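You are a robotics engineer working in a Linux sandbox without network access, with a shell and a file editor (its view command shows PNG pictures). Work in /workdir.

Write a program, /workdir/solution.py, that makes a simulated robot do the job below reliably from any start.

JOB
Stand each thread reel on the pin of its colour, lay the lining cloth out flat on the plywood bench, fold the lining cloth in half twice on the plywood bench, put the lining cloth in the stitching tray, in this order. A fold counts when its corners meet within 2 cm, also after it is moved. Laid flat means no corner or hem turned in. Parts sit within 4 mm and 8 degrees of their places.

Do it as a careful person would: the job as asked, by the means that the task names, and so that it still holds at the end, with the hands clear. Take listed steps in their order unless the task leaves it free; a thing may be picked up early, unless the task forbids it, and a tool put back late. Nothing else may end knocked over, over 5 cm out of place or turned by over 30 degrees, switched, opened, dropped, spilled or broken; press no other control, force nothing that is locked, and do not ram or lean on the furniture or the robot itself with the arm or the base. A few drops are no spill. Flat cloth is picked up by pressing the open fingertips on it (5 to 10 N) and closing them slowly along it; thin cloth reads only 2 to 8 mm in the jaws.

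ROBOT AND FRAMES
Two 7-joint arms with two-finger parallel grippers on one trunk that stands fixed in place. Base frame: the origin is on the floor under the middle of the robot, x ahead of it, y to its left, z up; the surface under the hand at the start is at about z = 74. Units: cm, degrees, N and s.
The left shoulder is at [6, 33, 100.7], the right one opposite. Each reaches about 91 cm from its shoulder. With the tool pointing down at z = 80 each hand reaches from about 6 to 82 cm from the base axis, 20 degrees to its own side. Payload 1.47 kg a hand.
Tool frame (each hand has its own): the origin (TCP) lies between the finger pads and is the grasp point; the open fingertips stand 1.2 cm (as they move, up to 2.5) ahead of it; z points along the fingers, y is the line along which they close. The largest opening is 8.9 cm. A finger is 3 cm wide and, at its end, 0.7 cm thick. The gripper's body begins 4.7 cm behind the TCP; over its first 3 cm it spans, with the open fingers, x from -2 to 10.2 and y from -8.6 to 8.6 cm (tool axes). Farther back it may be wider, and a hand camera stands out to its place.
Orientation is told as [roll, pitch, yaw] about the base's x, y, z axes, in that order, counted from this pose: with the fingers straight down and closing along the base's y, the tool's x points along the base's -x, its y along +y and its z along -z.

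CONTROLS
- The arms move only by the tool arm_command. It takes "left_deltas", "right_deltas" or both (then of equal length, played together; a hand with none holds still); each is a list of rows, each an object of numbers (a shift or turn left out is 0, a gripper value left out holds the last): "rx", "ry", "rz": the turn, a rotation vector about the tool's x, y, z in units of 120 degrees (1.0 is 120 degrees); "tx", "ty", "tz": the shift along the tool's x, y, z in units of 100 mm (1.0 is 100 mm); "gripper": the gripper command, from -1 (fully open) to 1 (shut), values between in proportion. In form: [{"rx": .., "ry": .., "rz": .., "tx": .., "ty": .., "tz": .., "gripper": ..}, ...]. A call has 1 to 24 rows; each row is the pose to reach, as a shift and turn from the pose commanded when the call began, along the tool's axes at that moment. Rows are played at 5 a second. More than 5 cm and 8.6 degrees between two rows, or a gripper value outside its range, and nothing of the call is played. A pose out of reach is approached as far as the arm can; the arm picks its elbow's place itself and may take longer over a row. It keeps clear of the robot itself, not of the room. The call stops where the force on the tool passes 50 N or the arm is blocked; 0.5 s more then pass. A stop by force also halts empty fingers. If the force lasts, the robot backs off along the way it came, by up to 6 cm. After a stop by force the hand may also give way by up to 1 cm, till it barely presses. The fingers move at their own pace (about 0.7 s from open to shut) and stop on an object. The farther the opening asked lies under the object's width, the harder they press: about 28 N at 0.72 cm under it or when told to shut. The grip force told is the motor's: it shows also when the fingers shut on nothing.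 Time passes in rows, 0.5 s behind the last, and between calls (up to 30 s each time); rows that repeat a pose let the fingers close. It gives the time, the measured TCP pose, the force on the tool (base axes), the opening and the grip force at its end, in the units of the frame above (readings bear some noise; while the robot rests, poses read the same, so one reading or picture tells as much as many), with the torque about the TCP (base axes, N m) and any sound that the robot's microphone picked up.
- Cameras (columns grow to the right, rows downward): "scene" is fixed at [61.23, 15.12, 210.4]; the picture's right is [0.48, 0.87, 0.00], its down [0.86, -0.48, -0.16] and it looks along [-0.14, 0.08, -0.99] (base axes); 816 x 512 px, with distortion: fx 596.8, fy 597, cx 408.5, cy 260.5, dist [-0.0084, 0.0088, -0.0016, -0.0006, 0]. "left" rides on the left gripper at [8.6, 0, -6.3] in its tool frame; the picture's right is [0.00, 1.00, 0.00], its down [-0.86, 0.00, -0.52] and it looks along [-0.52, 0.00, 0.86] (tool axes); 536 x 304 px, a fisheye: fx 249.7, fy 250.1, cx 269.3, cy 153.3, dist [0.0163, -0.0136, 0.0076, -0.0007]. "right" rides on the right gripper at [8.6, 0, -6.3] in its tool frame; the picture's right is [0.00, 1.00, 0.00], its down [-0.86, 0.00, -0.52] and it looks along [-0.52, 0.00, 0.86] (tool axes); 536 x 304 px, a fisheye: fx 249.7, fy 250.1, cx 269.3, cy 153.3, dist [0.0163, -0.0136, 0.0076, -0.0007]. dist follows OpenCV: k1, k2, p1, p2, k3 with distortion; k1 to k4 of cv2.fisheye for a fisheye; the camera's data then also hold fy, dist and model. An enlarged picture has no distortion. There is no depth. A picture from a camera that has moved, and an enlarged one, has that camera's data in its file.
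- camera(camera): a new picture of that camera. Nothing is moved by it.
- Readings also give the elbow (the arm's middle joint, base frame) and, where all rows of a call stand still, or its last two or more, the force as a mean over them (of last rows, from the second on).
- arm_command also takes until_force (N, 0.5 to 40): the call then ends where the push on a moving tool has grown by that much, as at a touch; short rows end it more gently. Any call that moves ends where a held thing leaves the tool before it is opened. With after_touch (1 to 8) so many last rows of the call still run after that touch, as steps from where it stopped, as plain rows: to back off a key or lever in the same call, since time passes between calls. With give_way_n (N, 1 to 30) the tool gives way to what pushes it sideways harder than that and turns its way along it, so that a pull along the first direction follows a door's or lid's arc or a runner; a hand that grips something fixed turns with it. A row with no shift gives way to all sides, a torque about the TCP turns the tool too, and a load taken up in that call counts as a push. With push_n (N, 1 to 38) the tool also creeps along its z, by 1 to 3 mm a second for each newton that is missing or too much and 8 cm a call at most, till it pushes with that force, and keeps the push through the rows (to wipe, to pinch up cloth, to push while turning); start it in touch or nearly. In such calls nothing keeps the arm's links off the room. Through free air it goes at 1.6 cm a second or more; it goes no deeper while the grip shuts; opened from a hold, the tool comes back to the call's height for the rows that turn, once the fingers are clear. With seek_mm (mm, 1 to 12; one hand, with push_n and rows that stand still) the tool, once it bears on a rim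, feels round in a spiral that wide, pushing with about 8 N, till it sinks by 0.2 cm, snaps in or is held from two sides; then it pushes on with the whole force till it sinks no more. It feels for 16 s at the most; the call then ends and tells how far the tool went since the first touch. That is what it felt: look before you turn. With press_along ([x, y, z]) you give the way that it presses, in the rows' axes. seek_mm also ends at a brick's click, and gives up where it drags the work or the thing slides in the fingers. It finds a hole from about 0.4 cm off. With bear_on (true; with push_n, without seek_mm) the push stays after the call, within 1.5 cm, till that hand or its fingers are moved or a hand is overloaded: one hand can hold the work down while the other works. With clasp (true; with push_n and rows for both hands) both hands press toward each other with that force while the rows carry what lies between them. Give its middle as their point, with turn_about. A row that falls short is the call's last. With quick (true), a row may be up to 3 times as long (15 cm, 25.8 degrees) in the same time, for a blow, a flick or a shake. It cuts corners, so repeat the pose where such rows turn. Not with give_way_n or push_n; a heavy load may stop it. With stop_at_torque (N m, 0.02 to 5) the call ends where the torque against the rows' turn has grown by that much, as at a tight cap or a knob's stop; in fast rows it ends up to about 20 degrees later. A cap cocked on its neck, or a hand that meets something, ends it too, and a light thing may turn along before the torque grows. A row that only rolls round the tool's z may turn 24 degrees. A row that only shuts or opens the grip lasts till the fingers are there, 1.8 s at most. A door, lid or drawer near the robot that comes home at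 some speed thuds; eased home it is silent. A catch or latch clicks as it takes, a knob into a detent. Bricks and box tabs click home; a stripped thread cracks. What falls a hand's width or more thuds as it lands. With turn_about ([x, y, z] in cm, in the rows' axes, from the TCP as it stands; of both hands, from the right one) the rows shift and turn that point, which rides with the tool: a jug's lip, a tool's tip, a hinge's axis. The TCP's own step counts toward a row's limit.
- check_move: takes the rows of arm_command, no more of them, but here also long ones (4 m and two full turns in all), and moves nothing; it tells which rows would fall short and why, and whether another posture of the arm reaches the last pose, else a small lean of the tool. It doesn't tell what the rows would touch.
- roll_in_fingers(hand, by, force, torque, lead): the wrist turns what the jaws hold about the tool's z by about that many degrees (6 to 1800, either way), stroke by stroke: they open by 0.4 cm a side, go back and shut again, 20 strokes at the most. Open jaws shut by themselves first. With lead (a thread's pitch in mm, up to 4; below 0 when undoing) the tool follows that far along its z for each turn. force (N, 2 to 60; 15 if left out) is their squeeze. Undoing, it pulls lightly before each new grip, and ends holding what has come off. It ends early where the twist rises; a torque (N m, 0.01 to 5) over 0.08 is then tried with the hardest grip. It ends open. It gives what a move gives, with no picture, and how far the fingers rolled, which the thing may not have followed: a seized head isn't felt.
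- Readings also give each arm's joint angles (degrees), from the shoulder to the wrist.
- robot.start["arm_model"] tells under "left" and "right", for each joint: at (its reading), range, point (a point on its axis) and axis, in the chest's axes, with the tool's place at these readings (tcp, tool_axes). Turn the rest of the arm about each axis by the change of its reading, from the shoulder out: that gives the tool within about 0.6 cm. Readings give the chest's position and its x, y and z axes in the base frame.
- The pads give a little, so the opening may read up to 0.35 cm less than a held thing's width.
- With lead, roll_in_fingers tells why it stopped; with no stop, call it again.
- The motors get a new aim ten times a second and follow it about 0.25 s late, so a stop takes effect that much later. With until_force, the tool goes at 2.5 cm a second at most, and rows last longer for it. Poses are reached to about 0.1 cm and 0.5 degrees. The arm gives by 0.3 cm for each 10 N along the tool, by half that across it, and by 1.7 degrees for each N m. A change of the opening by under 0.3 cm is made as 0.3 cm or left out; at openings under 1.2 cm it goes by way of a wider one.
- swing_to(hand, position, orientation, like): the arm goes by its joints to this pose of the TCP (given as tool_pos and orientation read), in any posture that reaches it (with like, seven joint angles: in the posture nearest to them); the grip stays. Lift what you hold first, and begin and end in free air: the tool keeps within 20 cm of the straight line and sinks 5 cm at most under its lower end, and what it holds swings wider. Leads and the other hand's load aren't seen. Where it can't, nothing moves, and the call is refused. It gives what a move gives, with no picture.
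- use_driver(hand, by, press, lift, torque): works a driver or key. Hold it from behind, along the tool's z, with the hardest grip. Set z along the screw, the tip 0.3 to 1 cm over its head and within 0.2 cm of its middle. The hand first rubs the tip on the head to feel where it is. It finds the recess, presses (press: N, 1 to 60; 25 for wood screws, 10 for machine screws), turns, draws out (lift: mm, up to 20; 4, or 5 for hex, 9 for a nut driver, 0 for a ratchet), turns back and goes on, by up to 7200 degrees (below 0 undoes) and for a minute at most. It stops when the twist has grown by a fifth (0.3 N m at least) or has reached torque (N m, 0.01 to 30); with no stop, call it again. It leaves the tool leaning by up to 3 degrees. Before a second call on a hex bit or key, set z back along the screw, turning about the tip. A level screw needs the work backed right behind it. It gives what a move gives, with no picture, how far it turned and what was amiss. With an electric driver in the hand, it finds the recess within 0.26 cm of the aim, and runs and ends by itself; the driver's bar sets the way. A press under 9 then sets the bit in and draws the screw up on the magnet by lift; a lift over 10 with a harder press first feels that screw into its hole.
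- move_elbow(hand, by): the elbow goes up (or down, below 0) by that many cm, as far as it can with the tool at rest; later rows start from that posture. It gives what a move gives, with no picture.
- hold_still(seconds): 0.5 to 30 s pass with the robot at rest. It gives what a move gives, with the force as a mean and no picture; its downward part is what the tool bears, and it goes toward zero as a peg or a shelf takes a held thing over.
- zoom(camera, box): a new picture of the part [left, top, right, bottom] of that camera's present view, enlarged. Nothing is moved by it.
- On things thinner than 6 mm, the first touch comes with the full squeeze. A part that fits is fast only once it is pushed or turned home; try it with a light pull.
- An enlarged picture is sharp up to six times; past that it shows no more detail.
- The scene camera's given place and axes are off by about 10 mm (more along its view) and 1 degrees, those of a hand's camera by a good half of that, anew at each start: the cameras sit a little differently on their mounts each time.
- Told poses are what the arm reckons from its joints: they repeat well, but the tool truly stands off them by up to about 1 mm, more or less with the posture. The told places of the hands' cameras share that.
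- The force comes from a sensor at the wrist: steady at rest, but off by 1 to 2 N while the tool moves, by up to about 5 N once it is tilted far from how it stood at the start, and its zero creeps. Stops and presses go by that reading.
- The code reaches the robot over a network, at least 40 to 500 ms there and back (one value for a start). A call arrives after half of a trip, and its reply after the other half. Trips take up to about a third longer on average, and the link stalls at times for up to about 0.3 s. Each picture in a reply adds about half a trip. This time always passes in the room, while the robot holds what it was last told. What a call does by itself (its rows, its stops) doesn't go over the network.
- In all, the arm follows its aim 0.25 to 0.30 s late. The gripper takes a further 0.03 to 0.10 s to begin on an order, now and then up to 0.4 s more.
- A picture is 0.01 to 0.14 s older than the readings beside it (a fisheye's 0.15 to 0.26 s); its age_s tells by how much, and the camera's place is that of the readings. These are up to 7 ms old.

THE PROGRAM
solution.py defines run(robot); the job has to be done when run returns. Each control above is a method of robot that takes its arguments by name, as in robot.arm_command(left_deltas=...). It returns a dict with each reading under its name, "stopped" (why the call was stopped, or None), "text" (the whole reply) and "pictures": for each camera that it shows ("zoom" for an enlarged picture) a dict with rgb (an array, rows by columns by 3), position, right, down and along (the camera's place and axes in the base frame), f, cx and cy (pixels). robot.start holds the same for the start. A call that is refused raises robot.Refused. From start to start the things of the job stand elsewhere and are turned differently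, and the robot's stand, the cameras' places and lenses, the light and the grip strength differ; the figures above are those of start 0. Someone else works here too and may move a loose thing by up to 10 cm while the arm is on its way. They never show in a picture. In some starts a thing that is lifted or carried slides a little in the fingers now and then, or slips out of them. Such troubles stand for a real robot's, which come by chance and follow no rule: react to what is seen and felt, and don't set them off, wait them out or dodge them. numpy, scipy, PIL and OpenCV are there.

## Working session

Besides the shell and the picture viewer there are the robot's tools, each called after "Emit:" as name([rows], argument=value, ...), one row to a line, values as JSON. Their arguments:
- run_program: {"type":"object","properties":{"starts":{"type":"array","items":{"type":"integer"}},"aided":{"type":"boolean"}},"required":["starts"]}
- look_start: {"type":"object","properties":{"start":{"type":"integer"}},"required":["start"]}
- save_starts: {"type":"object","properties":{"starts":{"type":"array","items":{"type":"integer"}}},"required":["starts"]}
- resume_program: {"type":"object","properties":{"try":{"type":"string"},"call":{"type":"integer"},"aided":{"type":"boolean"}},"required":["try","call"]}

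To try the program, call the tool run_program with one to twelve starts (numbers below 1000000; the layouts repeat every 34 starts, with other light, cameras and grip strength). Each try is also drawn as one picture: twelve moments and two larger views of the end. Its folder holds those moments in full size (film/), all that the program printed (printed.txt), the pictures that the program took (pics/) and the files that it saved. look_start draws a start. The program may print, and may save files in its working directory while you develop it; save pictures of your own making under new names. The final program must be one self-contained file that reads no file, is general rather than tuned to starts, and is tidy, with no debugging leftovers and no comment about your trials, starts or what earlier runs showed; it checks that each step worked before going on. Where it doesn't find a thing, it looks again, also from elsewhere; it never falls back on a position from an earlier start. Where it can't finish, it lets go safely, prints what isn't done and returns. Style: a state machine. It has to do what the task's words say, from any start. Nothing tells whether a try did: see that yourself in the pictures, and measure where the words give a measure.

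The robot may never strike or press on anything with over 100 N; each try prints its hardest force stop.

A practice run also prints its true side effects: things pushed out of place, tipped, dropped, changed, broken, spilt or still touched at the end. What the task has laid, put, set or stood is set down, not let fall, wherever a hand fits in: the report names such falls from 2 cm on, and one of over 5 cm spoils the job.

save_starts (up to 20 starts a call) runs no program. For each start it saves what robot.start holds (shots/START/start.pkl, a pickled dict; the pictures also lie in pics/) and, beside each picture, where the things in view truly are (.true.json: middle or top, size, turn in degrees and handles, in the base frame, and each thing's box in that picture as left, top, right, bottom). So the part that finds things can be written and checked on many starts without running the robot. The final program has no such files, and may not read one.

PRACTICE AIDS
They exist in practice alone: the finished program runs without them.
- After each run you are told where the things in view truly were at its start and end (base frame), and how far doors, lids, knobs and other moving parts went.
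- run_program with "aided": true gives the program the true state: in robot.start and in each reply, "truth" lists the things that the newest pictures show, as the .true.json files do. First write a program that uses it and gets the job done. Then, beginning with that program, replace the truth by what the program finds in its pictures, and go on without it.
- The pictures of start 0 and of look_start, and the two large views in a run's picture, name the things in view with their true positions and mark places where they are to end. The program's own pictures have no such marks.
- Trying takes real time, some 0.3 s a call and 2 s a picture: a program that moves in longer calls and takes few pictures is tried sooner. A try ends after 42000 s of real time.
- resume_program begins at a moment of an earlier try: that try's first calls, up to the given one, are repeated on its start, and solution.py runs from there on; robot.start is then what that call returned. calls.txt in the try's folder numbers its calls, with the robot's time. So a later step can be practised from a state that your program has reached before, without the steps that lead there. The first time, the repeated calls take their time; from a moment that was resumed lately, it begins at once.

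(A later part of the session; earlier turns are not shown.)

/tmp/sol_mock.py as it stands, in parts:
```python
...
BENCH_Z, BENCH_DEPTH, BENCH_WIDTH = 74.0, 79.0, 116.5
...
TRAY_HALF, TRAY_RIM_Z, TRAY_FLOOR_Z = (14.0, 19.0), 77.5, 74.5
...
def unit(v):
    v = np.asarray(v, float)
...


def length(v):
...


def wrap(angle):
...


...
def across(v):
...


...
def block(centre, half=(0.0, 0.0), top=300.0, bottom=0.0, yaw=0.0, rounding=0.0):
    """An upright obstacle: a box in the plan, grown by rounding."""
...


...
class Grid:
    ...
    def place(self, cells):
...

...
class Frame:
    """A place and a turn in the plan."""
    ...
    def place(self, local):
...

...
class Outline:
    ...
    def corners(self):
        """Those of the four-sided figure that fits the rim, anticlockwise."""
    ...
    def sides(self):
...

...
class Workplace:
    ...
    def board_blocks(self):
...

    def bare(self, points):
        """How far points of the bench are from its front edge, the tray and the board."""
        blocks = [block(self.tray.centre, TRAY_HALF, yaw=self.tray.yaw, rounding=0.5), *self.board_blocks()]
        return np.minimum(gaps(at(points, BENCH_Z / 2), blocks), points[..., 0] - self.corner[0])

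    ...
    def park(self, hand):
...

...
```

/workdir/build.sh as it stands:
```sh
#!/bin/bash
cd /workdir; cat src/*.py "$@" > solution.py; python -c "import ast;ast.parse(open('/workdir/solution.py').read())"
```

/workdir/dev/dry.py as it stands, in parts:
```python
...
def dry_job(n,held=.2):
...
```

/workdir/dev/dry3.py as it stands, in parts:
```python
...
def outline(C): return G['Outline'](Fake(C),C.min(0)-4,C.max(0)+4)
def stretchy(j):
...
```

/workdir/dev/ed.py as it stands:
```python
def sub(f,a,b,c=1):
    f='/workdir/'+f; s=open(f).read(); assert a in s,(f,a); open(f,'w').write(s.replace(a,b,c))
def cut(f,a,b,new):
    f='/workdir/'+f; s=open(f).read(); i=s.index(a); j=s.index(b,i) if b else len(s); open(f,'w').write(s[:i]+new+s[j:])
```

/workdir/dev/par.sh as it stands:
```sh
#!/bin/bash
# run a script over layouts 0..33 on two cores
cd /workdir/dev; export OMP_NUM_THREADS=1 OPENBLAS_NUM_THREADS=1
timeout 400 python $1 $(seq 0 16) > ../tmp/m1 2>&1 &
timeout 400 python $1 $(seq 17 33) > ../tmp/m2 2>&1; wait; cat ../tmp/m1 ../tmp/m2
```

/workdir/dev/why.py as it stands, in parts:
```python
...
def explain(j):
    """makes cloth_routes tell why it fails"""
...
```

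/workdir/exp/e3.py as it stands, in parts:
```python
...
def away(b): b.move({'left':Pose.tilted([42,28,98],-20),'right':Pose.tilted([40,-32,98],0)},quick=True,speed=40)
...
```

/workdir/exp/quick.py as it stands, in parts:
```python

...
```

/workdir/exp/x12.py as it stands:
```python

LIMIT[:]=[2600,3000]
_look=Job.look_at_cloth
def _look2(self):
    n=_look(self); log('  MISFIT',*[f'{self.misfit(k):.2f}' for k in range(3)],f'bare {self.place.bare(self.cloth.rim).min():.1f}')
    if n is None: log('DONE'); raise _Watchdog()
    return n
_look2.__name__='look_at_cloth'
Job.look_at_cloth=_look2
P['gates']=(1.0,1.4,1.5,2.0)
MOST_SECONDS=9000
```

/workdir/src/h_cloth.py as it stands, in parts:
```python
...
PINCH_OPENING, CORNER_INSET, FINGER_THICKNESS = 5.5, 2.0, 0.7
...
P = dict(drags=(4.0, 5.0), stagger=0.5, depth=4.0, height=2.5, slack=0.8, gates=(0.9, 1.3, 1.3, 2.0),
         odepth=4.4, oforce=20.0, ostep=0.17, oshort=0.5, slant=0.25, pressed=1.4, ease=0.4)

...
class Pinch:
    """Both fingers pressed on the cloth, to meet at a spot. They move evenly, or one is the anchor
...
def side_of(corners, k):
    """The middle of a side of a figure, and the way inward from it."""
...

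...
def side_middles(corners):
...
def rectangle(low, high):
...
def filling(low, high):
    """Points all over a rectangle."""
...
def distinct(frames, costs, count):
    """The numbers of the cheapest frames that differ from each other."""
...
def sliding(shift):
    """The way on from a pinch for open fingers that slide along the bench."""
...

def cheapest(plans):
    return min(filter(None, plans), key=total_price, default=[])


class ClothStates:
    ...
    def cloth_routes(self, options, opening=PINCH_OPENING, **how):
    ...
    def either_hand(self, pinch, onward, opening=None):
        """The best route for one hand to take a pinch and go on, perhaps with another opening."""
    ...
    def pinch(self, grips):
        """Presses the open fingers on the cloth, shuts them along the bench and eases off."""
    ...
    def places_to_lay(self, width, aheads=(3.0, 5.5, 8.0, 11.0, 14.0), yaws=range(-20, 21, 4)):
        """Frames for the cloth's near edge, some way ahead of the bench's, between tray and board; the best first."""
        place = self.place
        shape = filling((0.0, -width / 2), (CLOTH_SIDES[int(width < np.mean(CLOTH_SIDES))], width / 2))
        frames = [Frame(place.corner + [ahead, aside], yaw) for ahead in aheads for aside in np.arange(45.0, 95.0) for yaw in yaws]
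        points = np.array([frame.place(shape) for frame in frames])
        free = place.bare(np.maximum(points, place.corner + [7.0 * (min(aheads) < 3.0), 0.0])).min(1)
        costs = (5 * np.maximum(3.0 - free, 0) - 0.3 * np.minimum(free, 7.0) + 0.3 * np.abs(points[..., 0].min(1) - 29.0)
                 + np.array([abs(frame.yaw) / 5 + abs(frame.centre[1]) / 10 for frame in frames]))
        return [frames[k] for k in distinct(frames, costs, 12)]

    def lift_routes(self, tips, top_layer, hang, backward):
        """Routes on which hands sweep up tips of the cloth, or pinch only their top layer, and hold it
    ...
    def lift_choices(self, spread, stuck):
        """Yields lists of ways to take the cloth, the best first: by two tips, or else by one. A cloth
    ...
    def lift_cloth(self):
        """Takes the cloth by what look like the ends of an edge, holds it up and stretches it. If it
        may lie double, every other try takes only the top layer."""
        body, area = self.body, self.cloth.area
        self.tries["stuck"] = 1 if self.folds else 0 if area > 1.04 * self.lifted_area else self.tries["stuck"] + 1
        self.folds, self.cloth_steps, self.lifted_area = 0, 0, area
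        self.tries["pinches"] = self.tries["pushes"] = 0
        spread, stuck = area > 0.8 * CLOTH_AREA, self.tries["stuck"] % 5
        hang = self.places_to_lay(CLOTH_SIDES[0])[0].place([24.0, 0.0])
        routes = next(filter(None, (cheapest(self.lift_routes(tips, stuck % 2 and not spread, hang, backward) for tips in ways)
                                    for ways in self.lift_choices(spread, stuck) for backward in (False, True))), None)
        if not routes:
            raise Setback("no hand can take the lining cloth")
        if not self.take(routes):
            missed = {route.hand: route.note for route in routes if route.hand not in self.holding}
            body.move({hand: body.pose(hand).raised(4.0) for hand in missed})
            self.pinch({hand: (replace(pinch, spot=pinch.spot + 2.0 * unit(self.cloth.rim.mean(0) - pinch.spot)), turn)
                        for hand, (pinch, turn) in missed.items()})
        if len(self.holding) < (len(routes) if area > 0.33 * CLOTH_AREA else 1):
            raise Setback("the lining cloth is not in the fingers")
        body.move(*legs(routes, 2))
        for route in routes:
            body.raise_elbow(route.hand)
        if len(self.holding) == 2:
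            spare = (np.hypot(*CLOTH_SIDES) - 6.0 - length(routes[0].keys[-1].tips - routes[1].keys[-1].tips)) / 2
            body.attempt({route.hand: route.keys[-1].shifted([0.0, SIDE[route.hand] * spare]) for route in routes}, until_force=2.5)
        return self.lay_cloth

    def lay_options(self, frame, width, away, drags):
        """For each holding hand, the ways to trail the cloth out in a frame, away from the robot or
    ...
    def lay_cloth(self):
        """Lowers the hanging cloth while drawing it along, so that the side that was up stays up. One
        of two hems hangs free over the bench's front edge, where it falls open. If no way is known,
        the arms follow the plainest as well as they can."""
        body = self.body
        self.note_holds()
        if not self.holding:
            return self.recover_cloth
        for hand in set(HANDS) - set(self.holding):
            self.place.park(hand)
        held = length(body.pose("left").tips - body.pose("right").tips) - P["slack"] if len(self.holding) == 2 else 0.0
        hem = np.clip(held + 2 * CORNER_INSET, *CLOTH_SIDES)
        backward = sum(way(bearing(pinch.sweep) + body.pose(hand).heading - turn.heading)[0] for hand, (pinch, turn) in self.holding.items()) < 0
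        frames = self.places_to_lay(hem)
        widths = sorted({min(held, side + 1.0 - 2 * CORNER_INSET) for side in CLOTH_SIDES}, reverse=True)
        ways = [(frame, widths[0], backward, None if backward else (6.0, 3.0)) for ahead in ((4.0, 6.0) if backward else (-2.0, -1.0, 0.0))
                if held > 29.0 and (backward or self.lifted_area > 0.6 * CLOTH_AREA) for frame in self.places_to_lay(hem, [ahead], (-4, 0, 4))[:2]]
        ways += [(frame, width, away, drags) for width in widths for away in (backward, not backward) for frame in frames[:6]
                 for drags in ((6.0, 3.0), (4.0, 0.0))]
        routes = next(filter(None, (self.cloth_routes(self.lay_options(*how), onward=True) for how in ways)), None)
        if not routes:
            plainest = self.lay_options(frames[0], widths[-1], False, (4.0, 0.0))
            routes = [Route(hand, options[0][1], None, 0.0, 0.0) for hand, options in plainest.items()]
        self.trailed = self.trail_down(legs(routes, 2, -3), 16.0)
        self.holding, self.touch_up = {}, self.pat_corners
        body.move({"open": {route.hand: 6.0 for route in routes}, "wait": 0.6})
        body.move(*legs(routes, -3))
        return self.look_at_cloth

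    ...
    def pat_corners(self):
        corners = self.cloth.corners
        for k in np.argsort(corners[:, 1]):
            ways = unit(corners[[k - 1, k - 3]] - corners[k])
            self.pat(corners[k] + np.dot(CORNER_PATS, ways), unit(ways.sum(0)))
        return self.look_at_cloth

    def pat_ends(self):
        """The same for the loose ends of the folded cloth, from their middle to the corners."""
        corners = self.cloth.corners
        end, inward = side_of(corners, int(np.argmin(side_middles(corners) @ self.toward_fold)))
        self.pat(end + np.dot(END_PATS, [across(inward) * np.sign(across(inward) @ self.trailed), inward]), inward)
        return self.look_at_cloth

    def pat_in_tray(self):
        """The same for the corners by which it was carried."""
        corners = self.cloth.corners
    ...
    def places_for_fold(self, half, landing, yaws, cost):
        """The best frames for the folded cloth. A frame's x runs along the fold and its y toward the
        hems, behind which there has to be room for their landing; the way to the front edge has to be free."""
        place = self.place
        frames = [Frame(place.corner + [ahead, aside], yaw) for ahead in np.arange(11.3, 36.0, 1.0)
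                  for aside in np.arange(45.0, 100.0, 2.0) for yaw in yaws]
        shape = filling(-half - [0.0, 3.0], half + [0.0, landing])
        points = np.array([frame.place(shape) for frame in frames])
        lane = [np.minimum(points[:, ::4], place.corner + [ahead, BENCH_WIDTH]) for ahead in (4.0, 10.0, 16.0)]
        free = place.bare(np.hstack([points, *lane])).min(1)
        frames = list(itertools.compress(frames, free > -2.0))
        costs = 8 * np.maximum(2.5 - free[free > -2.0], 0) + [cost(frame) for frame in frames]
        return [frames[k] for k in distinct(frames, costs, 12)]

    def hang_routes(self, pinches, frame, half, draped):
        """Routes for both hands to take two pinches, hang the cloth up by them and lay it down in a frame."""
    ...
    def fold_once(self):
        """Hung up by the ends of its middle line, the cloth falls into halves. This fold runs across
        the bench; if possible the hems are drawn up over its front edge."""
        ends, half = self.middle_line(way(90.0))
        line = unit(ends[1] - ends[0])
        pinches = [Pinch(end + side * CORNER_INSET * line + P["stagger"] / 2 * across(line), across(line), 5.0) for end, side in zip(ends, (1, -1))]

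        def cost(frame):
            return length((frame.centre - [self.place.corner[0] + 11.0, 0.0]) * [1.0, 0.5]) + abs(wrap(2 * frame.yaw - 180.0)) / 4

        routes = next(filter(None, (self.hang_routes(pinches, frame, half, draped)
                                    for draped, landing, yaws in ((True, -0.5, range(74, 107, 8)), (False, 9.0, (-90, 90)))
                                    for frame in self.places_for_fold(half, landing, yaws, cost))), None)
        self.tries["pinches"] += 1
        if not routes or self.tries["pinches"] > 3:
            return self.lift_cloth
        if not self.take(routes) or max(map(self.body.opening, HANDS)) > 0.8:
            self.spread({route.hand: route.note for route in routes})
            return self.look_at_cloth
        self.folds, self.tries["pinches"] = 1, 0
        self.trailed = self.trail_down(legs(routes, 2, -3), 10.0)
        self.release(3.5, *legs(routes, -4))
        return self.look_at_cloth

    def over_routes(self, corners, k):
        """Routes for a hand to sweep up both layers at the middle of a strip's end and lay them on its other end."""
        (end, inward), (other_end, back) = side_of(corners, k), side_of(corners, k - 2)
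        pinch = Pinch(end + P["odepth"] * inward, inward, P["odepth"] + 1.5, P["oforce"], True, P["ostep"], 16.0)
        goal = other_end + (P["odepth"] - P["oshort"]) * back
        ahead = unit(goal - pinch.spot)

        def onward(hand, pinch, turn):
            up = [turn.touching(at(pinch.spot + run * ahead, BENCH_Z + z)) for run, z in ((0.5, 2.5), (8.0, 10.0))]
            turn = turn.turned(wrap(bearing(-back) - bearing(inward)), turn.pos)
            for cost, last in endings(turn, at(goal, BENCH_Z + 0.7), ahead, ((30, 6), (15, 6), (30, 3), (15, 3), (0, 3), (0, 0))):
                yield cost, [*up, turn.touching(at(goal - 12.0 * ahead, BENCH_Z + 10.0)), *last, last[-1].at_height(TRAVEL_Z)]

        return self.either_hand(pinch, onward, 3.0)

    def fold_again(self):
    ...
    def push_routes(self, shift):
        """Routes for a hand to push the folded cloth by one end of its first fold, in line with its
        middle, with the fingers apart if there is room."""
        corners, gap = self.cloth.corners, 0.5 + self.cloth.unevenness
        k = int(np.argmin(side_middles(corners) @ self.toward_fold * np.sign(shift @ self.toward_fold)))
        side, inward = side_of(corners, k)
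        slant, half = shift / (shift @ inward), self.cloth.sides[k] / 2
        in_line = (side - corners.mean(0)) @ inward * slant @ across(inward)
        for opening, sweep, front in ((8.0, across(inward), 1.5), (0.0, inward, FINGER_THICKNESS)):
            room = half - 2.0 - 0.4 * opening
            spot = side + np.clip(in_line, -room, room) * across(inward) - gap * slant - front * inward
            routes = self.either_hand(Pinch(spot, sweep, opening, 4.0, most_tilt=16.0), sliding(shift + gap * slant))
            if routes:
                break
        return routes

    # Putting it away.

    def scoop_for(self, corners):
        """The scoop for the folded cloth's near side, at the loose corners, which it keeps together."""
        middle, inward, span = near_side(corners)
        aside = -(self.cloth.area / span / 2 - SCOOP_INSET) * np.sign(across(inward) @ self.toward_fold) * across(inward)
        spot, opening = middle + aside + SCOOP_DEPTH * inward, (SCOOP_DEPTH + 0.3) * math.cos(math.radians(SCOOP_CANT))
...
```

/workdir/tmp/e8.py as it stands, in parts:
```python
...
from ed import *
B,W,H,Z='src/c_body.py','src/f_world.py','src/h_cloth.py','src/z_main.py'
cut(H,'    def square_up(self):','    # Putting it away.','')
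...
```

```bash
cd /workdir && cat > /tmp/e1.py <<'EOF'
import sys; sys.path.insert(0,'/workdir/dev')
from ed import *
sub('src/f_world.py','''    def bare(self, points):
        """How far points of the bench are from its front edge, the tray and the board."""
        blocks = [block(self.tray.centre, TRAY_HALF, yaw=self.tray.yaw, rounding=0.5), *self.board_blocks()]''','''    def bare(self, points, margin=0.5):
        """How far points of the bench are from its front edge, the board, and a margin round the tray."""
        blocks = [block(self.tray.centre, TRAY_HALF, yaw=self.tray.yaw, rounding=margin), *self.board_blocks()]''')
sub('src/h_cloth.py','for aside in np.arange(45.0, 100.0, 2.0) for yaw in yaws]','for aside in np.arange(45.0, 100.0) for yaw in yaws]')
sub('src/h_cloth.py','free = place.bare(np.hstack([points, *lane])).min(1)','free = place.bare(np.hstack([points, *lane]), 1.8).min(1)')
sub('src/h_cloth.py','''        pinch = Pinch(end + P["odepth"] * inward, inward, P["odepth"] + 1.5, P["oforce"], True, P["ostep"], 16.0)
        goal = other_end + (P["odepth"] - P["oshort"]) * back
        ahead = unit(goal - pinch.spot)
''','''        spot, goal = end + P["odepth"] * inward, other_end + (P["odepth"] - P["oshort"]) * back
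        ahead = unit(goal - spot)
''')
sub('src/h_cloth.py','''        return self.either_hand(pinch, onward, 3.0)
''','''        return first_of(self.either_hand(Pinch(spot, inward, P["odepth"] + gap, P["oforce"], True, P["ostep"], 16.0), onward, 3.0) for gap in (1.5, 0.7))
''')
sub('src/h_cloth.py','''def cheapest(plans):''','''def first_of(plans):
    return next(filter(None, plans), [])


def cheapest(plans):''')
sub('src/h_cloth.py','''        routes = next(filter(None, (cheapest(self.lift_routes(tips, stuck % 2 and not spread, hang, backward) for tips in ways)
                                    for ways in self.lift_choices(spread, stuck) for backward in (False, True))), None)''','''        routes = first_of(cheapest(self.lift_routes(tips, stuck % 2 and not spread, hang, backward) for tips in ways)
                          for ways in self.lift_choices(spread, stuck) for backward in (False, True))''')
sub('src/h_cloth.py','routes = next(filter(None, (self.cloth_routes(self.lay_options(*how), onward=True) for how in ways)), None)','routes = first_of(self.cloth_routes(self.lay_options(*how), onward=True) for how in ways)')
sub('src/h_cloth.py','''        routes = next(filter(None, (self.hang_routes(pinches, frame, half, draped)
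                                    for draped, landing, yaws in ((True, -0.5, range(74, 107, 8)), (False, 9.0, (-90, 90)))
                                    for frame in self.places_for_fold(half, landing, yaws, cost))), None)''','''        routes = first_of(self.hang_routes(pinches, frame, half, draped)
                          for draped, landing, yaws in ((True, -0.5, range(74, 107, 8)), (False, 9.0, (-90, 90)))
                          for frame in self.places_for_fold(half, landing, yaws, cost))''')
sub('src/h_cloth.py','oshort=0.5','oshort=0.2')
EOF
python /tmp/e1.py; ./build.sh exp/dbg.py; cp solution.py /tmp/sol_mock.py; cd dev; SOL=/tmp/sol_mock.py ./par.sh dry12.py | sed -E 's/pat[lr]*\([0-9]+s\) \| //; s/room//g; s/ L[0-9]+ s[0-9]//g; s/\([0-9]+s\)//g' | grep -E "Setb|Error|o0|180|, 15,|^(0|4|27|32) " | cut -c1-260; wc -l ../tmp/m1 ../tmp/m2
```

```text
0 | 20 | f1D n6 [36. 40.]/106 free1 | f2 -14 l l7 1.5 | p[ 0. -4.]o8 | p[-4.  7.]o8 | D l l7 3.9 y57 (0, 45, 0) r2.1 | f2 14 l l0 1.4 | p[-13.  21.]o0 | p[ 0. 13.]o8 | D l l7 3.9 y57 (0, 45, 0) r1.4
4 | 25 | f1D n1 [37. 20.]/90 free1 | f2 -14 l l7 0.0 | Setback('NOPUSH [37. 30.]') | f2 -14 l l7 0.0 | Setback('NOPUSH [37. 30.]')
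7 | 20 | f1D n6 [34.  5.]/98 free1 | f2 14 r l7 0.3 | p[-8. 19.]o0 | D r l7 0.4 y8 (0, 45, 0) r1.5 | f2 -14 r l0 0.3 | p[ -4. -21.]o0 | D r l0 0.3 y-0 (0, 45, 0) r0.5
8 | 25 | f1D n1 [37. 11.]/90 free2 | f2 14 l l0 0.8 | p[-4. 16.]o8 | D r l0 2.3 y11 (0, 45, 0) r3.2 | f2 -14 l l7 0.2 | Setback('NOPUSH [37. 21.]')
16 | 25 | f1D n1 [37. 12.]/90 free2 | f2 14 l l0 1.1 | p[-4. 16.]o8 | D r l0 1.6 y12 (0, 45, 0) r0.8 | f2 -14 l l16 0.9 | p[ -4. -16.]o0 | D r l0 2.2 y13 (0, 45, 0) r1.4
17 | 25 | f1D n1 [38. 10.]/90 free3 | f2 -14 l l7 1.0 | p[ -5. -20.]o0 | D r l0 1.1 y7 (0, 45, 0) r1.7 | f2 14 l l0 0.4 | p[-5. 20.]o8 | D r l16 1.8 y14 (0, 45, 0) r1.8
18 | 25 | f1D n1 [36.  9.]/90 free1 | f2 -14 l l7 0.0 | Setback('NOPUSH [36. 18.]') | f2 -14 l l7 0.0 | Setback('NOPUSH [36. 18.]')
23 | 20 | f1D n1 [31.  5.]/90 free-1 | f2 -14 r l0 1.8 | Setback('NOPUSH [31. 15.]') | f2 -14 r l0 1.8 | Setback('NOPUSH [31. 15.]')
27 | 25 | f1D n1 [38. 11.]/90 free2 | f2 -14 l l16 0.9 | p[ -5. -20.]o0 | D r l0 2.9 y8 (0, 45, 0) r3.3 | f2 14 l l0 1.1 | p[-5. 20.]o8 | D r l16 0.7 y15 (0, 45, 0) r2.1
32 | 25 | f1D n1 [36. 29.]/90 free1 | f2 -14 l l7 0.0 | Setback('NOPUSH [36. 39.]') | f2 -14 l l7 0.0 | Setback('NOPUSH [36. 39.]')
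  17 ../tmp/m1
  17 ../tmp/m2
  34 total
```

```bash
cd /workdir && cat > /tmp/e1.py <<'EOF'
import sys; sys.path.insert(0,'/workdir/dev')
from ed import *
cut('src/h_cloth.py','''        hems, behind which there has to be room''','''        return [frames[k] for k in distinct(frames, costs, 12)]

    def hang_routes''','''        hems, behind which there has to be room for their landing. The way to the front edge has to be
        free, and there has to be room for fingers at the ends."""
        place = self.place
        frames = [Frame(place.corner + [ahead, aside], yaw) for ahead in np.arange(11.3, 36.0, 1.0)
                  for aside in np.arange(45.0, 100.0) for yaw in yaws]
        shape = filling(-half - [0.0, 3.0], half + [0.0, landing])
        points = np.array([frame.place(shape) for frame in frames])
        lane = [np.minimum(points[:, ::4], place.corner + [ahead, BENCH_WIDTH]) for ahead in (4.0, 10.0, 16.0)]
        free = place.bare(np.hstack([points, *lane])).min(1)
        frames = list(itertools.compress(frames, free > -2.0))
        ends = [place.bare(frame.place(rectangle((-half[0], -3.5), (half[0], 1.5))), 2.0).min() for frame in frames]
        costs = 8 * np.maximum(2.2 - free[free > -2.0], 0) + 12 * np.maximum(np.subtract(2.8, ends), 0) + [cost(frame) for frame in frames]
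''')
cut('src/h_cloth.py','''        corners, gap = self.cloth.corners, 0.5 + self.cloth.unevenness''','''    # Putting it away.''','''        corners = self.cloth.corners
        k = int(np.argmin(side_middles(corners) @ self.toward_fold * np.sign(shift @ self.toward_fold)))
        side, inward = side_of(corners, k)
        slant, half, wide = shift / (shift @ inward), self.cloth.sides[k] / 2, 0.5 + self.cloth.unevenness
        in_line = (side - corners.mean(0)) @ inward * slant @ across(inward)

        def routes(opening, sweep, front, gap, aside):
            room = half - 2.0 - 0.4 * opening
            spot = side + np.clip(aside, -room, room) * across(inward) - gap * slant - front * inward
            return self.either_hand(Pinch(spot, sweep, opening, 4.0, most_tilt=16.0), sliding(shift + gap * slant))

        return routes(8.0, across(inward), 1.5, wide, in_line) or first_of(
            routes(0.0, inward, FINGER_THICKNESS, gap, aside) for aside in (in_line, in_line / 2) for gap in (wide, 0.1))

''')
EOF
python /tmp/e1.py; sed -n '/def places_for_fold/,/def hang_routes/p' src/h_cloth.py | tail -8;  ./build.sh exp/dbg.py; cp solution.py /tmp/sol_mock.py; cd dev; SOL=/tmp/sol_mock.py ./par.sh dry12.py | sed -E 's/pat[lr]*\([0-9]+s\) \| //; s/room//g; s/ L[0-9]+ s[0-9]//g; s/\([0-9]+s\)//g' | grep -E "Setb|Error|o0|180|, 15,|^(0|4|27|32) " | cut -c1-260; wc -l ../tmp/m1 ../tmp/m2
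```

```text
        lane = [np.minimum(points[:, ::4], place.corner + [ahead, BENCH_WIDTH]) for ahead in (4.0, 10.0, 16.0)]
        free = place.bare(np.hstack([points, *lane])).min(1)
        frames = list(itertools.compress(frames, free > -2.0))
        ends = [place.bare(frame.place(rectangle((-half[0], -3.5), (half[0], 1.5))), 2.0).min() for frame in frames]
        costs = 8 * np.maximum(2.2 - free[free > -2.0], 0) + 12 * np.maximum(np.subtract(2.8, ends), 0) + [cost(frame) for frame in frames]
        return [frames[k] for k in distinct(frames, costs, 12)]

    def hang_routes(self, pinches, frame, half, draped):
0 | 20 | f1 n13 [34. 42.]/-90 free3 | f2 14 l l0 1.3 | p[ -3. -12.]o0 | p[-0. -2.]o8 | p[-0. -2.]o8 | p[-0. -2.]o8 | p[-1.  6.]o8 | D l l28 0.4 y46 (0, 45, 0) r1.7 | f2 -14 l l16 0.5 | p[-6. 22.]o8 | D l l16 0.8 y48 (0, 45, 0) r1.4
4 | 25 | f1D n1 [39. 19.]/90 free2 | f2 14 l l0 1.3 | p[-6. 20.]o8 | D l l28 0.4 y23 (0, 30, 0) r1.1 | f2 -14 l l0 0.9 | p[ -6. -24.]o0 | D l l7 3.1 y12 (0, 45, 0) r0.1
7 | 20 | f1D n7 [51.  5.]/90 free3 | f2 -14 l l0 1.1 | Setback('NOPUSH [51. 15.]') | f2 14 l l0 1.1 | p[-11.  22.]o8 | Setback('NOPUSH [40. 18.]')
8 | 25 | f1D n1 [37. 10.]/90 free2 | f2 14 l l0 1.3 | p[-4. 16.]o8 | D r l0 3.0 y10 (0, 45, 0) r3.2 | f2 -14 l l7 0.9 | p[ -4. -16.]o0 | D r l0 3.0 y11 (0, 45, 0) r2.1
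18 | 25 | f1D n1 [36.  7.]/90 free1 | f2 14 l l0 1.8 | p[-3. 12.]o8 | D r l7 2.1 y3 (0, 45, 0) r3.3 | f2 -14 l l7 1.0 | p[ -3. -12.]o0 | D r l0 3.0 y11 (0, 45, 0) r0.3
23 | 20 | f1D n2 [35.  4.]/90 free0 | f2 -14 l l16 0.0 | p[ -6. -25.]o0 | D r l0 0.5 y-5 (0, 45, 0) r2.0 | f2 -14 l l16 0.0 | p[ -6. -25.]o0 | D r l0 0.5 y-5 (0, 45, 0) r2.0
27 | 25 | f1D n1 [38. 11.]/90 free2 | f2 -14 l l16 0.9 | p[ -5. -20.]o0 | D r l0 2.9 y8 (0, 45, 0) r3.3 | f2 14 l l0 1.1 | p[-5. 20.]o8 | D r l16 0.7 y15 (0, 45, 0) r2.1
30 | 20 | f1D n1 [33. 19.]/90 free2 | f2 14 l l0 1.0 | p[-5. 18.]o8 | D l l28 0.4 y21 (0, 30, 0) r0.7 | f2 -14 l l16 1.3 | p[ -5. -20.]o0 | D l l16 0.5 y16 (0, 45, 0) r3.3
32 | 25 | f1D n1 [40. 29.]/90 free1 | f2 -14 l l7 0.0 | p[ -6. -22.]o0 | p[-0. -2.]o8 | D l l28 0.4 y22 (0, 45, 0) r0.7 | f2 -14 l l7 0.0 | p[ -6. -22.]o0 | p[-0. -2.]o8 | D l l28 0.4 y22 (0, 45, 0) r0.7
  17 ../tmp/m1
  17 ../tmp/m2
  34 total
```

```bash
cd /workdir && cat > /tmp/e1.py <<'EOF'
import sys; sys.path.insert(0,'/workdir/dev')
from ed import *
sub('src/h_cloth.py','12 * np.maximum(np.subtract(2.8, ends), 0)','8 * np.maximum(np.subtract(2.8, ends), 0)')
sub('src/h_cloth.py','0.0]) * [1.0, 0.5]) + abs(wrap(2 * frame.yaw - 180.0)) / 4','0.0])) / 2 + 1.5 * frame.centre[0] + abs(wrap(2 * frame.yaw - 180.0)) / 4')
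sub('src/h_cloth.py','length((frame.centre - [self.place.corner[0] + 11.0, 0.0])) / 2 + 1.5 * frame.centre[0]','2 * frame.centre[0] + abs(frame.centre[1]) / 2')
EOF
python /tmp/e1.py; ./build.sh exp/dbg.py; cp solution.py /tmp/sol_mock.py; cd dev; cat > dry19.py <<'EOF'
from why import *
for n in map(int,sys.argv[1:]):
    m,j,p,C0=dry_job(n,.3); C=C0[:,:2]; stretchy(j); j.cloth=outline(C); park(p)
    print(n,p.tray,p.board,p.corner,p.tray.place([(a*14,b*19) for a in(1,-1) for b in (1,-1)]).round().tolist())
    hr=j.hang_routes
    def h2(*a): r=hr(*a); print('  ',a[1],a[3],bool(r)); return r
    j.hang_routes=h2; explain(j); j.fold_once()
EOF
SOL=/tmp/sol_mock.py python dry19.py 0 7 | cut -c1-250 | head -60
```

```text
0 Frame(centre=array([53.3,  0.9]), yaw=-153.0) Frame(centre=array([39.7, 68. ]), yaw=-6.0) [ 20.   -27.55] [[49.0, -22.0], [32.0, 11.0], [74.0, -10.0], [57.0, 24.0]]
    | left ok 16 | right ok 15 | apart -2.8 leg 3 | 
   Frame(centre=array([32.3 , 40.45]), yaw=90) True False
    | left ok 10 | right ok 20 | apart -4.6 leg 3 | 
   Frame(centre=array([35.3 , 42.45]), yaw=90) True False
    | left ok 18 | right ok 10 | apart -0.2 leg 3 | 
   Frame(centre=array([35.3 , 40.45]), yaw=98) True False
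    | left ok 12 | right ok 11 | apart -6.5 leg 3 | 
   Frame(centre=array([34.3 , 41.45]), yaw=82) True False
    | left ok 16 | right fails leg 7 at [40. 19. 77.] reach 1 range 1 [ 44.  45.   7.  86.  27.  53. 122.] room -0.4 | 
   Frame(centre=array([31.3 , 36.45]), yaw=90) True False
    | left ok 8 | right ok 4 | apart -8.7 leg 3 | 
   Frame(centre=array([36.3 , 41.45]), yaw=74) True False
    | left ok 8 | right ok 10 | apart -8.3 leg 3 | 
   Frame(centre=array([37.3 , 43.45]), yaw=82) True False
    | left ok 10 | right fails leg 8 at [39. 19. 78.] reach 1 range 1 [ 48.  38.   7. 100.  22.  35. -47.] room -0.3 | 
   Frame(centre=array([32.3 , 37.45]), yaw=82) True False
    | left ok 16 | right ok 16 | apart -6.4 leg 3 | 
   Frame(centre=array([31.3 , 44.45]), yaw=90) True False
    | left ok 10 | right ok 10 | apart -4.6 leg 3 | 
   Frame(centre=array([39.3 , 42.45]), yaw=90) True False
    | left ok 18 | right ok 16 | FOUND
   Frame(centre=array([32.3 , 38.45]), yaw=98) True True
7 Frame(centre=array([ 50.9, -32. ]), yaw=-96.0) Frame(centre=array([39.7, 31.9]), yaw=-4.0) [ 20.   -67.55] [[68.0, -48.0], [31.0, -44.0], [71.0, -20.0], [33.0, -16.0]]
    | left fails leg 3 at [19. 22. 98.] reach 1 range 1 [ 25. -30.  14. 142.   3. 103. 125.] room -0.4 | right ok 18 | 
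   Frame(centre=array([32.3 ,  6.45]), yaw=90) True False
    | left fails leg 3 at [19. 22. 98.] reach 1 range 1 [ 25. -30.  14. 142.   3. 103. 125.] room -0.4 | right ok 18 | 
   Frame(centre=array([36.3 ,  6.45]), yaw=90) True False
    | left fails leg 3 at [19. 26. 98.] reach 1 range 1 [ 11. -31.   5. 145.   7. 105.  96.] room -0.1 | right ok 18 | 
   Frame(centre=array([34.3 ,  7.45]), yaw=82) True False
    | left fails leg 3 at [19. 22. 98.] reach 1 range 1 [ 25. -30.  14. 142.   3. 103. 125.] room -0.4 | right ok 18 | 
   Frame(centre=array([40.3 ,  6.45]), yaw=90) True False
    | left fails leg 3 at [19. 25. 98.] reach 1 range 1 [ 18. -29.   7. 143.   4. 105. 104.] room -0.4 | right ok 18 | 
   Frame(centre=array([38.3 ,  6.45]), yaw=82) True False
    | left ok 4 | right ok 18 | FOUND
   Frame(centre=array([34.3 ,  6.45]), yaw=98) True True
```

```bash
cd /workdir/dev; SOL=/tmp/sol_mock.py ./par.sh dry12.py | sed -E 's/pat[lr]*\([0-9]+s\) \| //; s/room//g; s/ L[0-9]+ s[0-9]//g; s/\([0-9]+s\)//g' | grep -E "Setb|Error|180|, 15,|^(0|4|7|23|27|32) " | cut -c1-260; wc -l ../tmp/m1 ../tmp/m2; cat ../tmp/m1 ../tmp/m2 | cut -d'|' -f1,2,4 | sed -E 's/\([0-9]+s\)//' | paste - - - 
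```

```text
0 | 20 | f1D n11 [32. 38.]/98 free-1 | f2 -14 l l7 2.5 | p[-2.  6.]o8 | D l l0 4.1 y59 (0, 45, 0) r2.1 | f2 14 l l7 0.4 | p[-5. 13.]o8 | p[-1. 12.]o0 | D l l28 0.3 y47 (0, 45, 0) r1.4
4 | 25 | f1D n1 [37. 19.]/90 free2 | f2 14 l l0 1.2 | p[-4. 16.]o8 | D r l16 0.1 y19 (0, 45, 0) r2.0 | f2 -14 l l7 0.9 | p[ -4. -16.]o0 | D l l28 0.4 y20 (0, 45, 0) r0.7
7 | 20 | f1D n6 [34.  6.]/98 free1 | f2 14 r l7 0.7 | p[-8. 19.]o8 | D r l7 0.3 y9 (0, 45, 0) r1.5 | f2 -14 r l7 0.9 | p[ -4. -23.]o0 | D r l0 0.3 y-1 (0, 45, 0) r0.5
23 | 20 | f1D n1 [32.  3.]/90 free-1 | f2 14 r l0 0.9 | p[-4. 16.]o8 | D r l0 0.4 y3 (0, 45, 0) r0.7 | f2 -14 r l0 1.0 | p[ -4. -16.]o0 | D r l0 0.4 y4 (0, 45, 0) r2.0
27 | 25 | f1D n1 [37. 11.]/90 free2 | f2 -14 l l7 0.8 | p[ -4. -16.]o0 | D r l0 3.0 y12 (0, 45, 0) r3.4 | f2 14 l l0 1.1 | p[-4. 16.]o8 | D r l0 2.3 y11 (0, 45, 0) r2.1
32 | 25 | f1D n1 [36. 29.]/90 free1 | f2 -14 l l7 0.0 | Setback('NOPUSH [36. 39.]') | f2 -14 l l7 0.0 | Setback('NOPUSH [36. 39.]')
  17 ../tmp/m1
  17 ../tmp/m2
  34 total
0 | 20 | f1D n11 [32. 38.]/98 free-1 	1 | 20 | f1D n1 [32.  9.]/90 free2 	2 | 25 | f1D n1 [37.  2.]/90 free2 
3 | 20 | f1D n1 [32.  9.]/90 free2 	4 | 25 | f1D n1 [37. 19.]/90 free2 	5 | 20 | f1D n1 [32.  0.]/90 free2 
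6 | 20 | f1D n1 [32.  6.]/90 free2 	7 | 20 | f1D n6 [34.  6.]/98 free1 	8 | 25 | f1D n1 [37. 10.]/90 free2 
9 | 25 | f1D n1 [37.  0.]/90 free2 	10 | 20 | f1D n1 [32.  5.]/90 free2 	11 | 20 | f1D n1 [32. 12.]/90 free2 
12 | 25 | f1D n1 [37. -0.]/90 free2 	13 | 25 | f1D n1 [37. 12.]/90 free2 	14 | 25 | f1D n1 [37.  5.]/90 free2 
15 | 20 | f1D n1 [32.  4.]/90 free2 	16 | 25 | f1D n1 [37. 10.]/90 free2 	17 | 25 | f1D n1 [37.  9.]/90 free2 
18 | 25 | f1D n1 [36.  7.]/90 free1 	19 | 25 | f1D n1 [37. 12.]/90 free2 	20 | 25 | f1D n1 [37. 11.]/90 free2 
21 | 25 | f1D n1 [37.  9.]/90 free2 	22 | 25 | f1D n1 [37.  0.]/90 free2 	23 | 20 | f1D n1 [32.  3.]/90 free-1 
24 | 25 | f1D n1 [37.  1.]/90 free2 	25 | 20 | f1D n1 [32.  0.]/90 free2 	26 | 25 | f1D n1 [37. 11.]/90 free2 
27 | 25 | f1D n1 [37. 11.]/90 free2 	28 | 20 | f1D n1 [32. 15.]/90 free2 	29 | 20 | f1D n1 [32.  4.]/90 free2 
30 | 20 | f1D n1 [32. 19.]/90 free2 	31 | 25 | f1D n1 [37.  0.]/90 free2 	32 | 25 | f1D n1 [36. 29.]/90 free1 
33 | 25 | f1D n1 [37. 16.]/90 free2 		
```

```bash
cd /workdir; sed -i 's/(half\[0\], 1.5))), 2.0).min()/(half[0], 1.5))), 1.2).min()/; s/np.subtract(2.8, ends)/np.subtract(3.2, ends)/' src/h_cloth.py; ./build.sh exp/dbg.py; cp solution.py /tmp/sol_mock.py; cd dev;  SOL=/tmp/sol_mock.py ./par.sh dry12.py | sed -E 's/pat[lr]*\([0-9]+s\) \| //; s/room//g; s/ L[0-9]+ s[0-9]//g; s/\([0-9]+s\)//g' | grep -E "Setb|Error|180|, 15,|^(0|4|7|23|27|32) " | cut -c1-260; wc -l ../tmp/m1 ../tmp/m2; cat seq.py
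```

```text
0 | 20 | f1D n6 [36. 39.]/106 free1 | f2 -14 l l7 1.4 | p[ 0. -4.]o8 | p[-4.  7.]o8 | D l l16 2.5 y56 (0, 45, 0) r2.0 | f2 14 l l0 1.2 | p[-13.  21.]o0 | p[ 0. 13.]o0 | D l l16 2.4 y56 (0, 45, 0) r1.4
4 | 25 | f1D n1 [37. 19.]/90 free2 | f2 14 l l0 1.2 | p[-4. 16.]o8 | D r l16 0.1 y19 (0, 45, 0) r2.0 | f2 -14 l l7 0.9 | p[ -4. -16.]o0 | D l l28 0.4 y20 (0, 45, 0) r0.7
7 | 20 | f1D n5 [34.  6.]/98 free1 | f2 14 r l7 0.7 | p[-8. 19.]o8 | D r l7 0.3 y9 (0, 45, 0) r1.5 | f2 -14 r l7 0.9 | p[ -4. -23.]o0 | D r l0 0.3 y-1 (0, 45, 0) r0.5
23 | 20 | f1D n2 [33.  3.]/98 free0 | f2 14 r l7 0.7 | p[-7. 19.]o0 | D r l0 0.3 y6 (0, 45, 0) r0.7 | f2 -14 r l0 1.1 | p[ -3. -24.]o0 | D r l0 0.3 y-6 (0, 45, 0) r2.1
27 | 25 | f1D n1 [37. 11.]/90 free2 | f2 -14 l l7 0.8 | p[ -4. -16.]o0 | D r l0 3.0 y12 (0, 45, 0) r3.4 | f2 14 l l0 1.1 | p[-4. 16.]o8 | D r l0 2.3 y11 (0, 45, 0) r2.1
32 | 25 | f1D n1 [36. 28.]/90 free1 | f2 14 l l0 1.3 | p[-2.  9.]o0 | D l l28 0.4 y22 (0, 45, 0) r0.9 | f2 -14 l l7 0.2 | p[-1. -6.]o0 | p[-1.  6.]o8 | D l l28 0.4 y45 (0, 30, 0) r1.7
  17 ../tmp/m1
  17 ../tmp/m2
  34 total
import sys,re,glob,numpy as np
N={'lift_cloth':'Li','lay_cloth':'La','fold_once':'F1','fold_again':'F2','draw_back':'B','recover_cloth':'rec','pat_corners':'pat','square_up':'sq','push_to_edge':'P','put_in_tray':'T'}
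def spread(C,n):
    D=np.linalg.norm(C[:,None,:]-C[None],axis=2)
    return min(max(D[0,1],D[2,3]),max(D[0,3],D[1,2])) if n==1 else D.max()
for d in sorted(glob.glob(f'/workdir/runs/{sys.argv[1]}_start*'),key=lambda d:int(d.split('start')[-1])):
    if len(sys.argv)>2 and d.split('start')[-1] not in sys.argv[2:]: continue
    o=[];on=0;look=None
    for l in open(d+'/log.txt'):
        if l.startswith('STATE begin_cloth') or l.startswith('MOMENT'): on=1
        if not on: continue
        if l.startswith('STATE'):
            n=l.split()[1]
            if n not in('look_at_cloth','begin_cloth'): o.append(N.get(n,n))
        elif l.startswith('  MISFIT'): mis=[float(v) for v in l.split()[1:4]]
        elif l.startswith('  PINCH') and o and o[-1][:2] in('F1','F2','T') : o[-1]+=' w'+l.split()[-1]
        elif l.startswith('  LOOK'):
            m=re.search(r'#(\d+) area (\d+) .*uneven (\S+) folds (\S+) stuck \d+ (.*)',l); t=eval(m[5]); a=int(m[2]); k=0 if a>1000 else 1 if a>620 else 2
            s=f'[#{m[1]} {a}'+(f' m{mis[k]:.1f}' if mis[k]<5 else '')
            if t and mis[k]<5 and k: s+=f' S{spread(np.array(t[1]),k):.1f}'
            o.append(s+']')
        elif l.startswith(('SETBACK','CRASH')): o.append('!'+l.strip()[8:40])
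        elif l.startswith('DONE'): o.append('DONE')
    print(d.split('start')[-1],' '.join(o).replace('Li La','L'))
```

```bash
cd /workdir; sed -i 's/LIMIT\[:\]=\[2600,3000\]/LIMIT[:]=[3000,3000]/' exp/x12.py; sed -i "s/'pat_corners':'pat',/'pat_corners':'pat','pat_ends':'pe','pat_in_tray':'pt',/" dev/seq.py; mkdir -p old/src_089; cp src/*.py old/src_089/; ./build.sh exp/dbg.py exp/quick.py exp/x12.py
```

```text
(no output)
```

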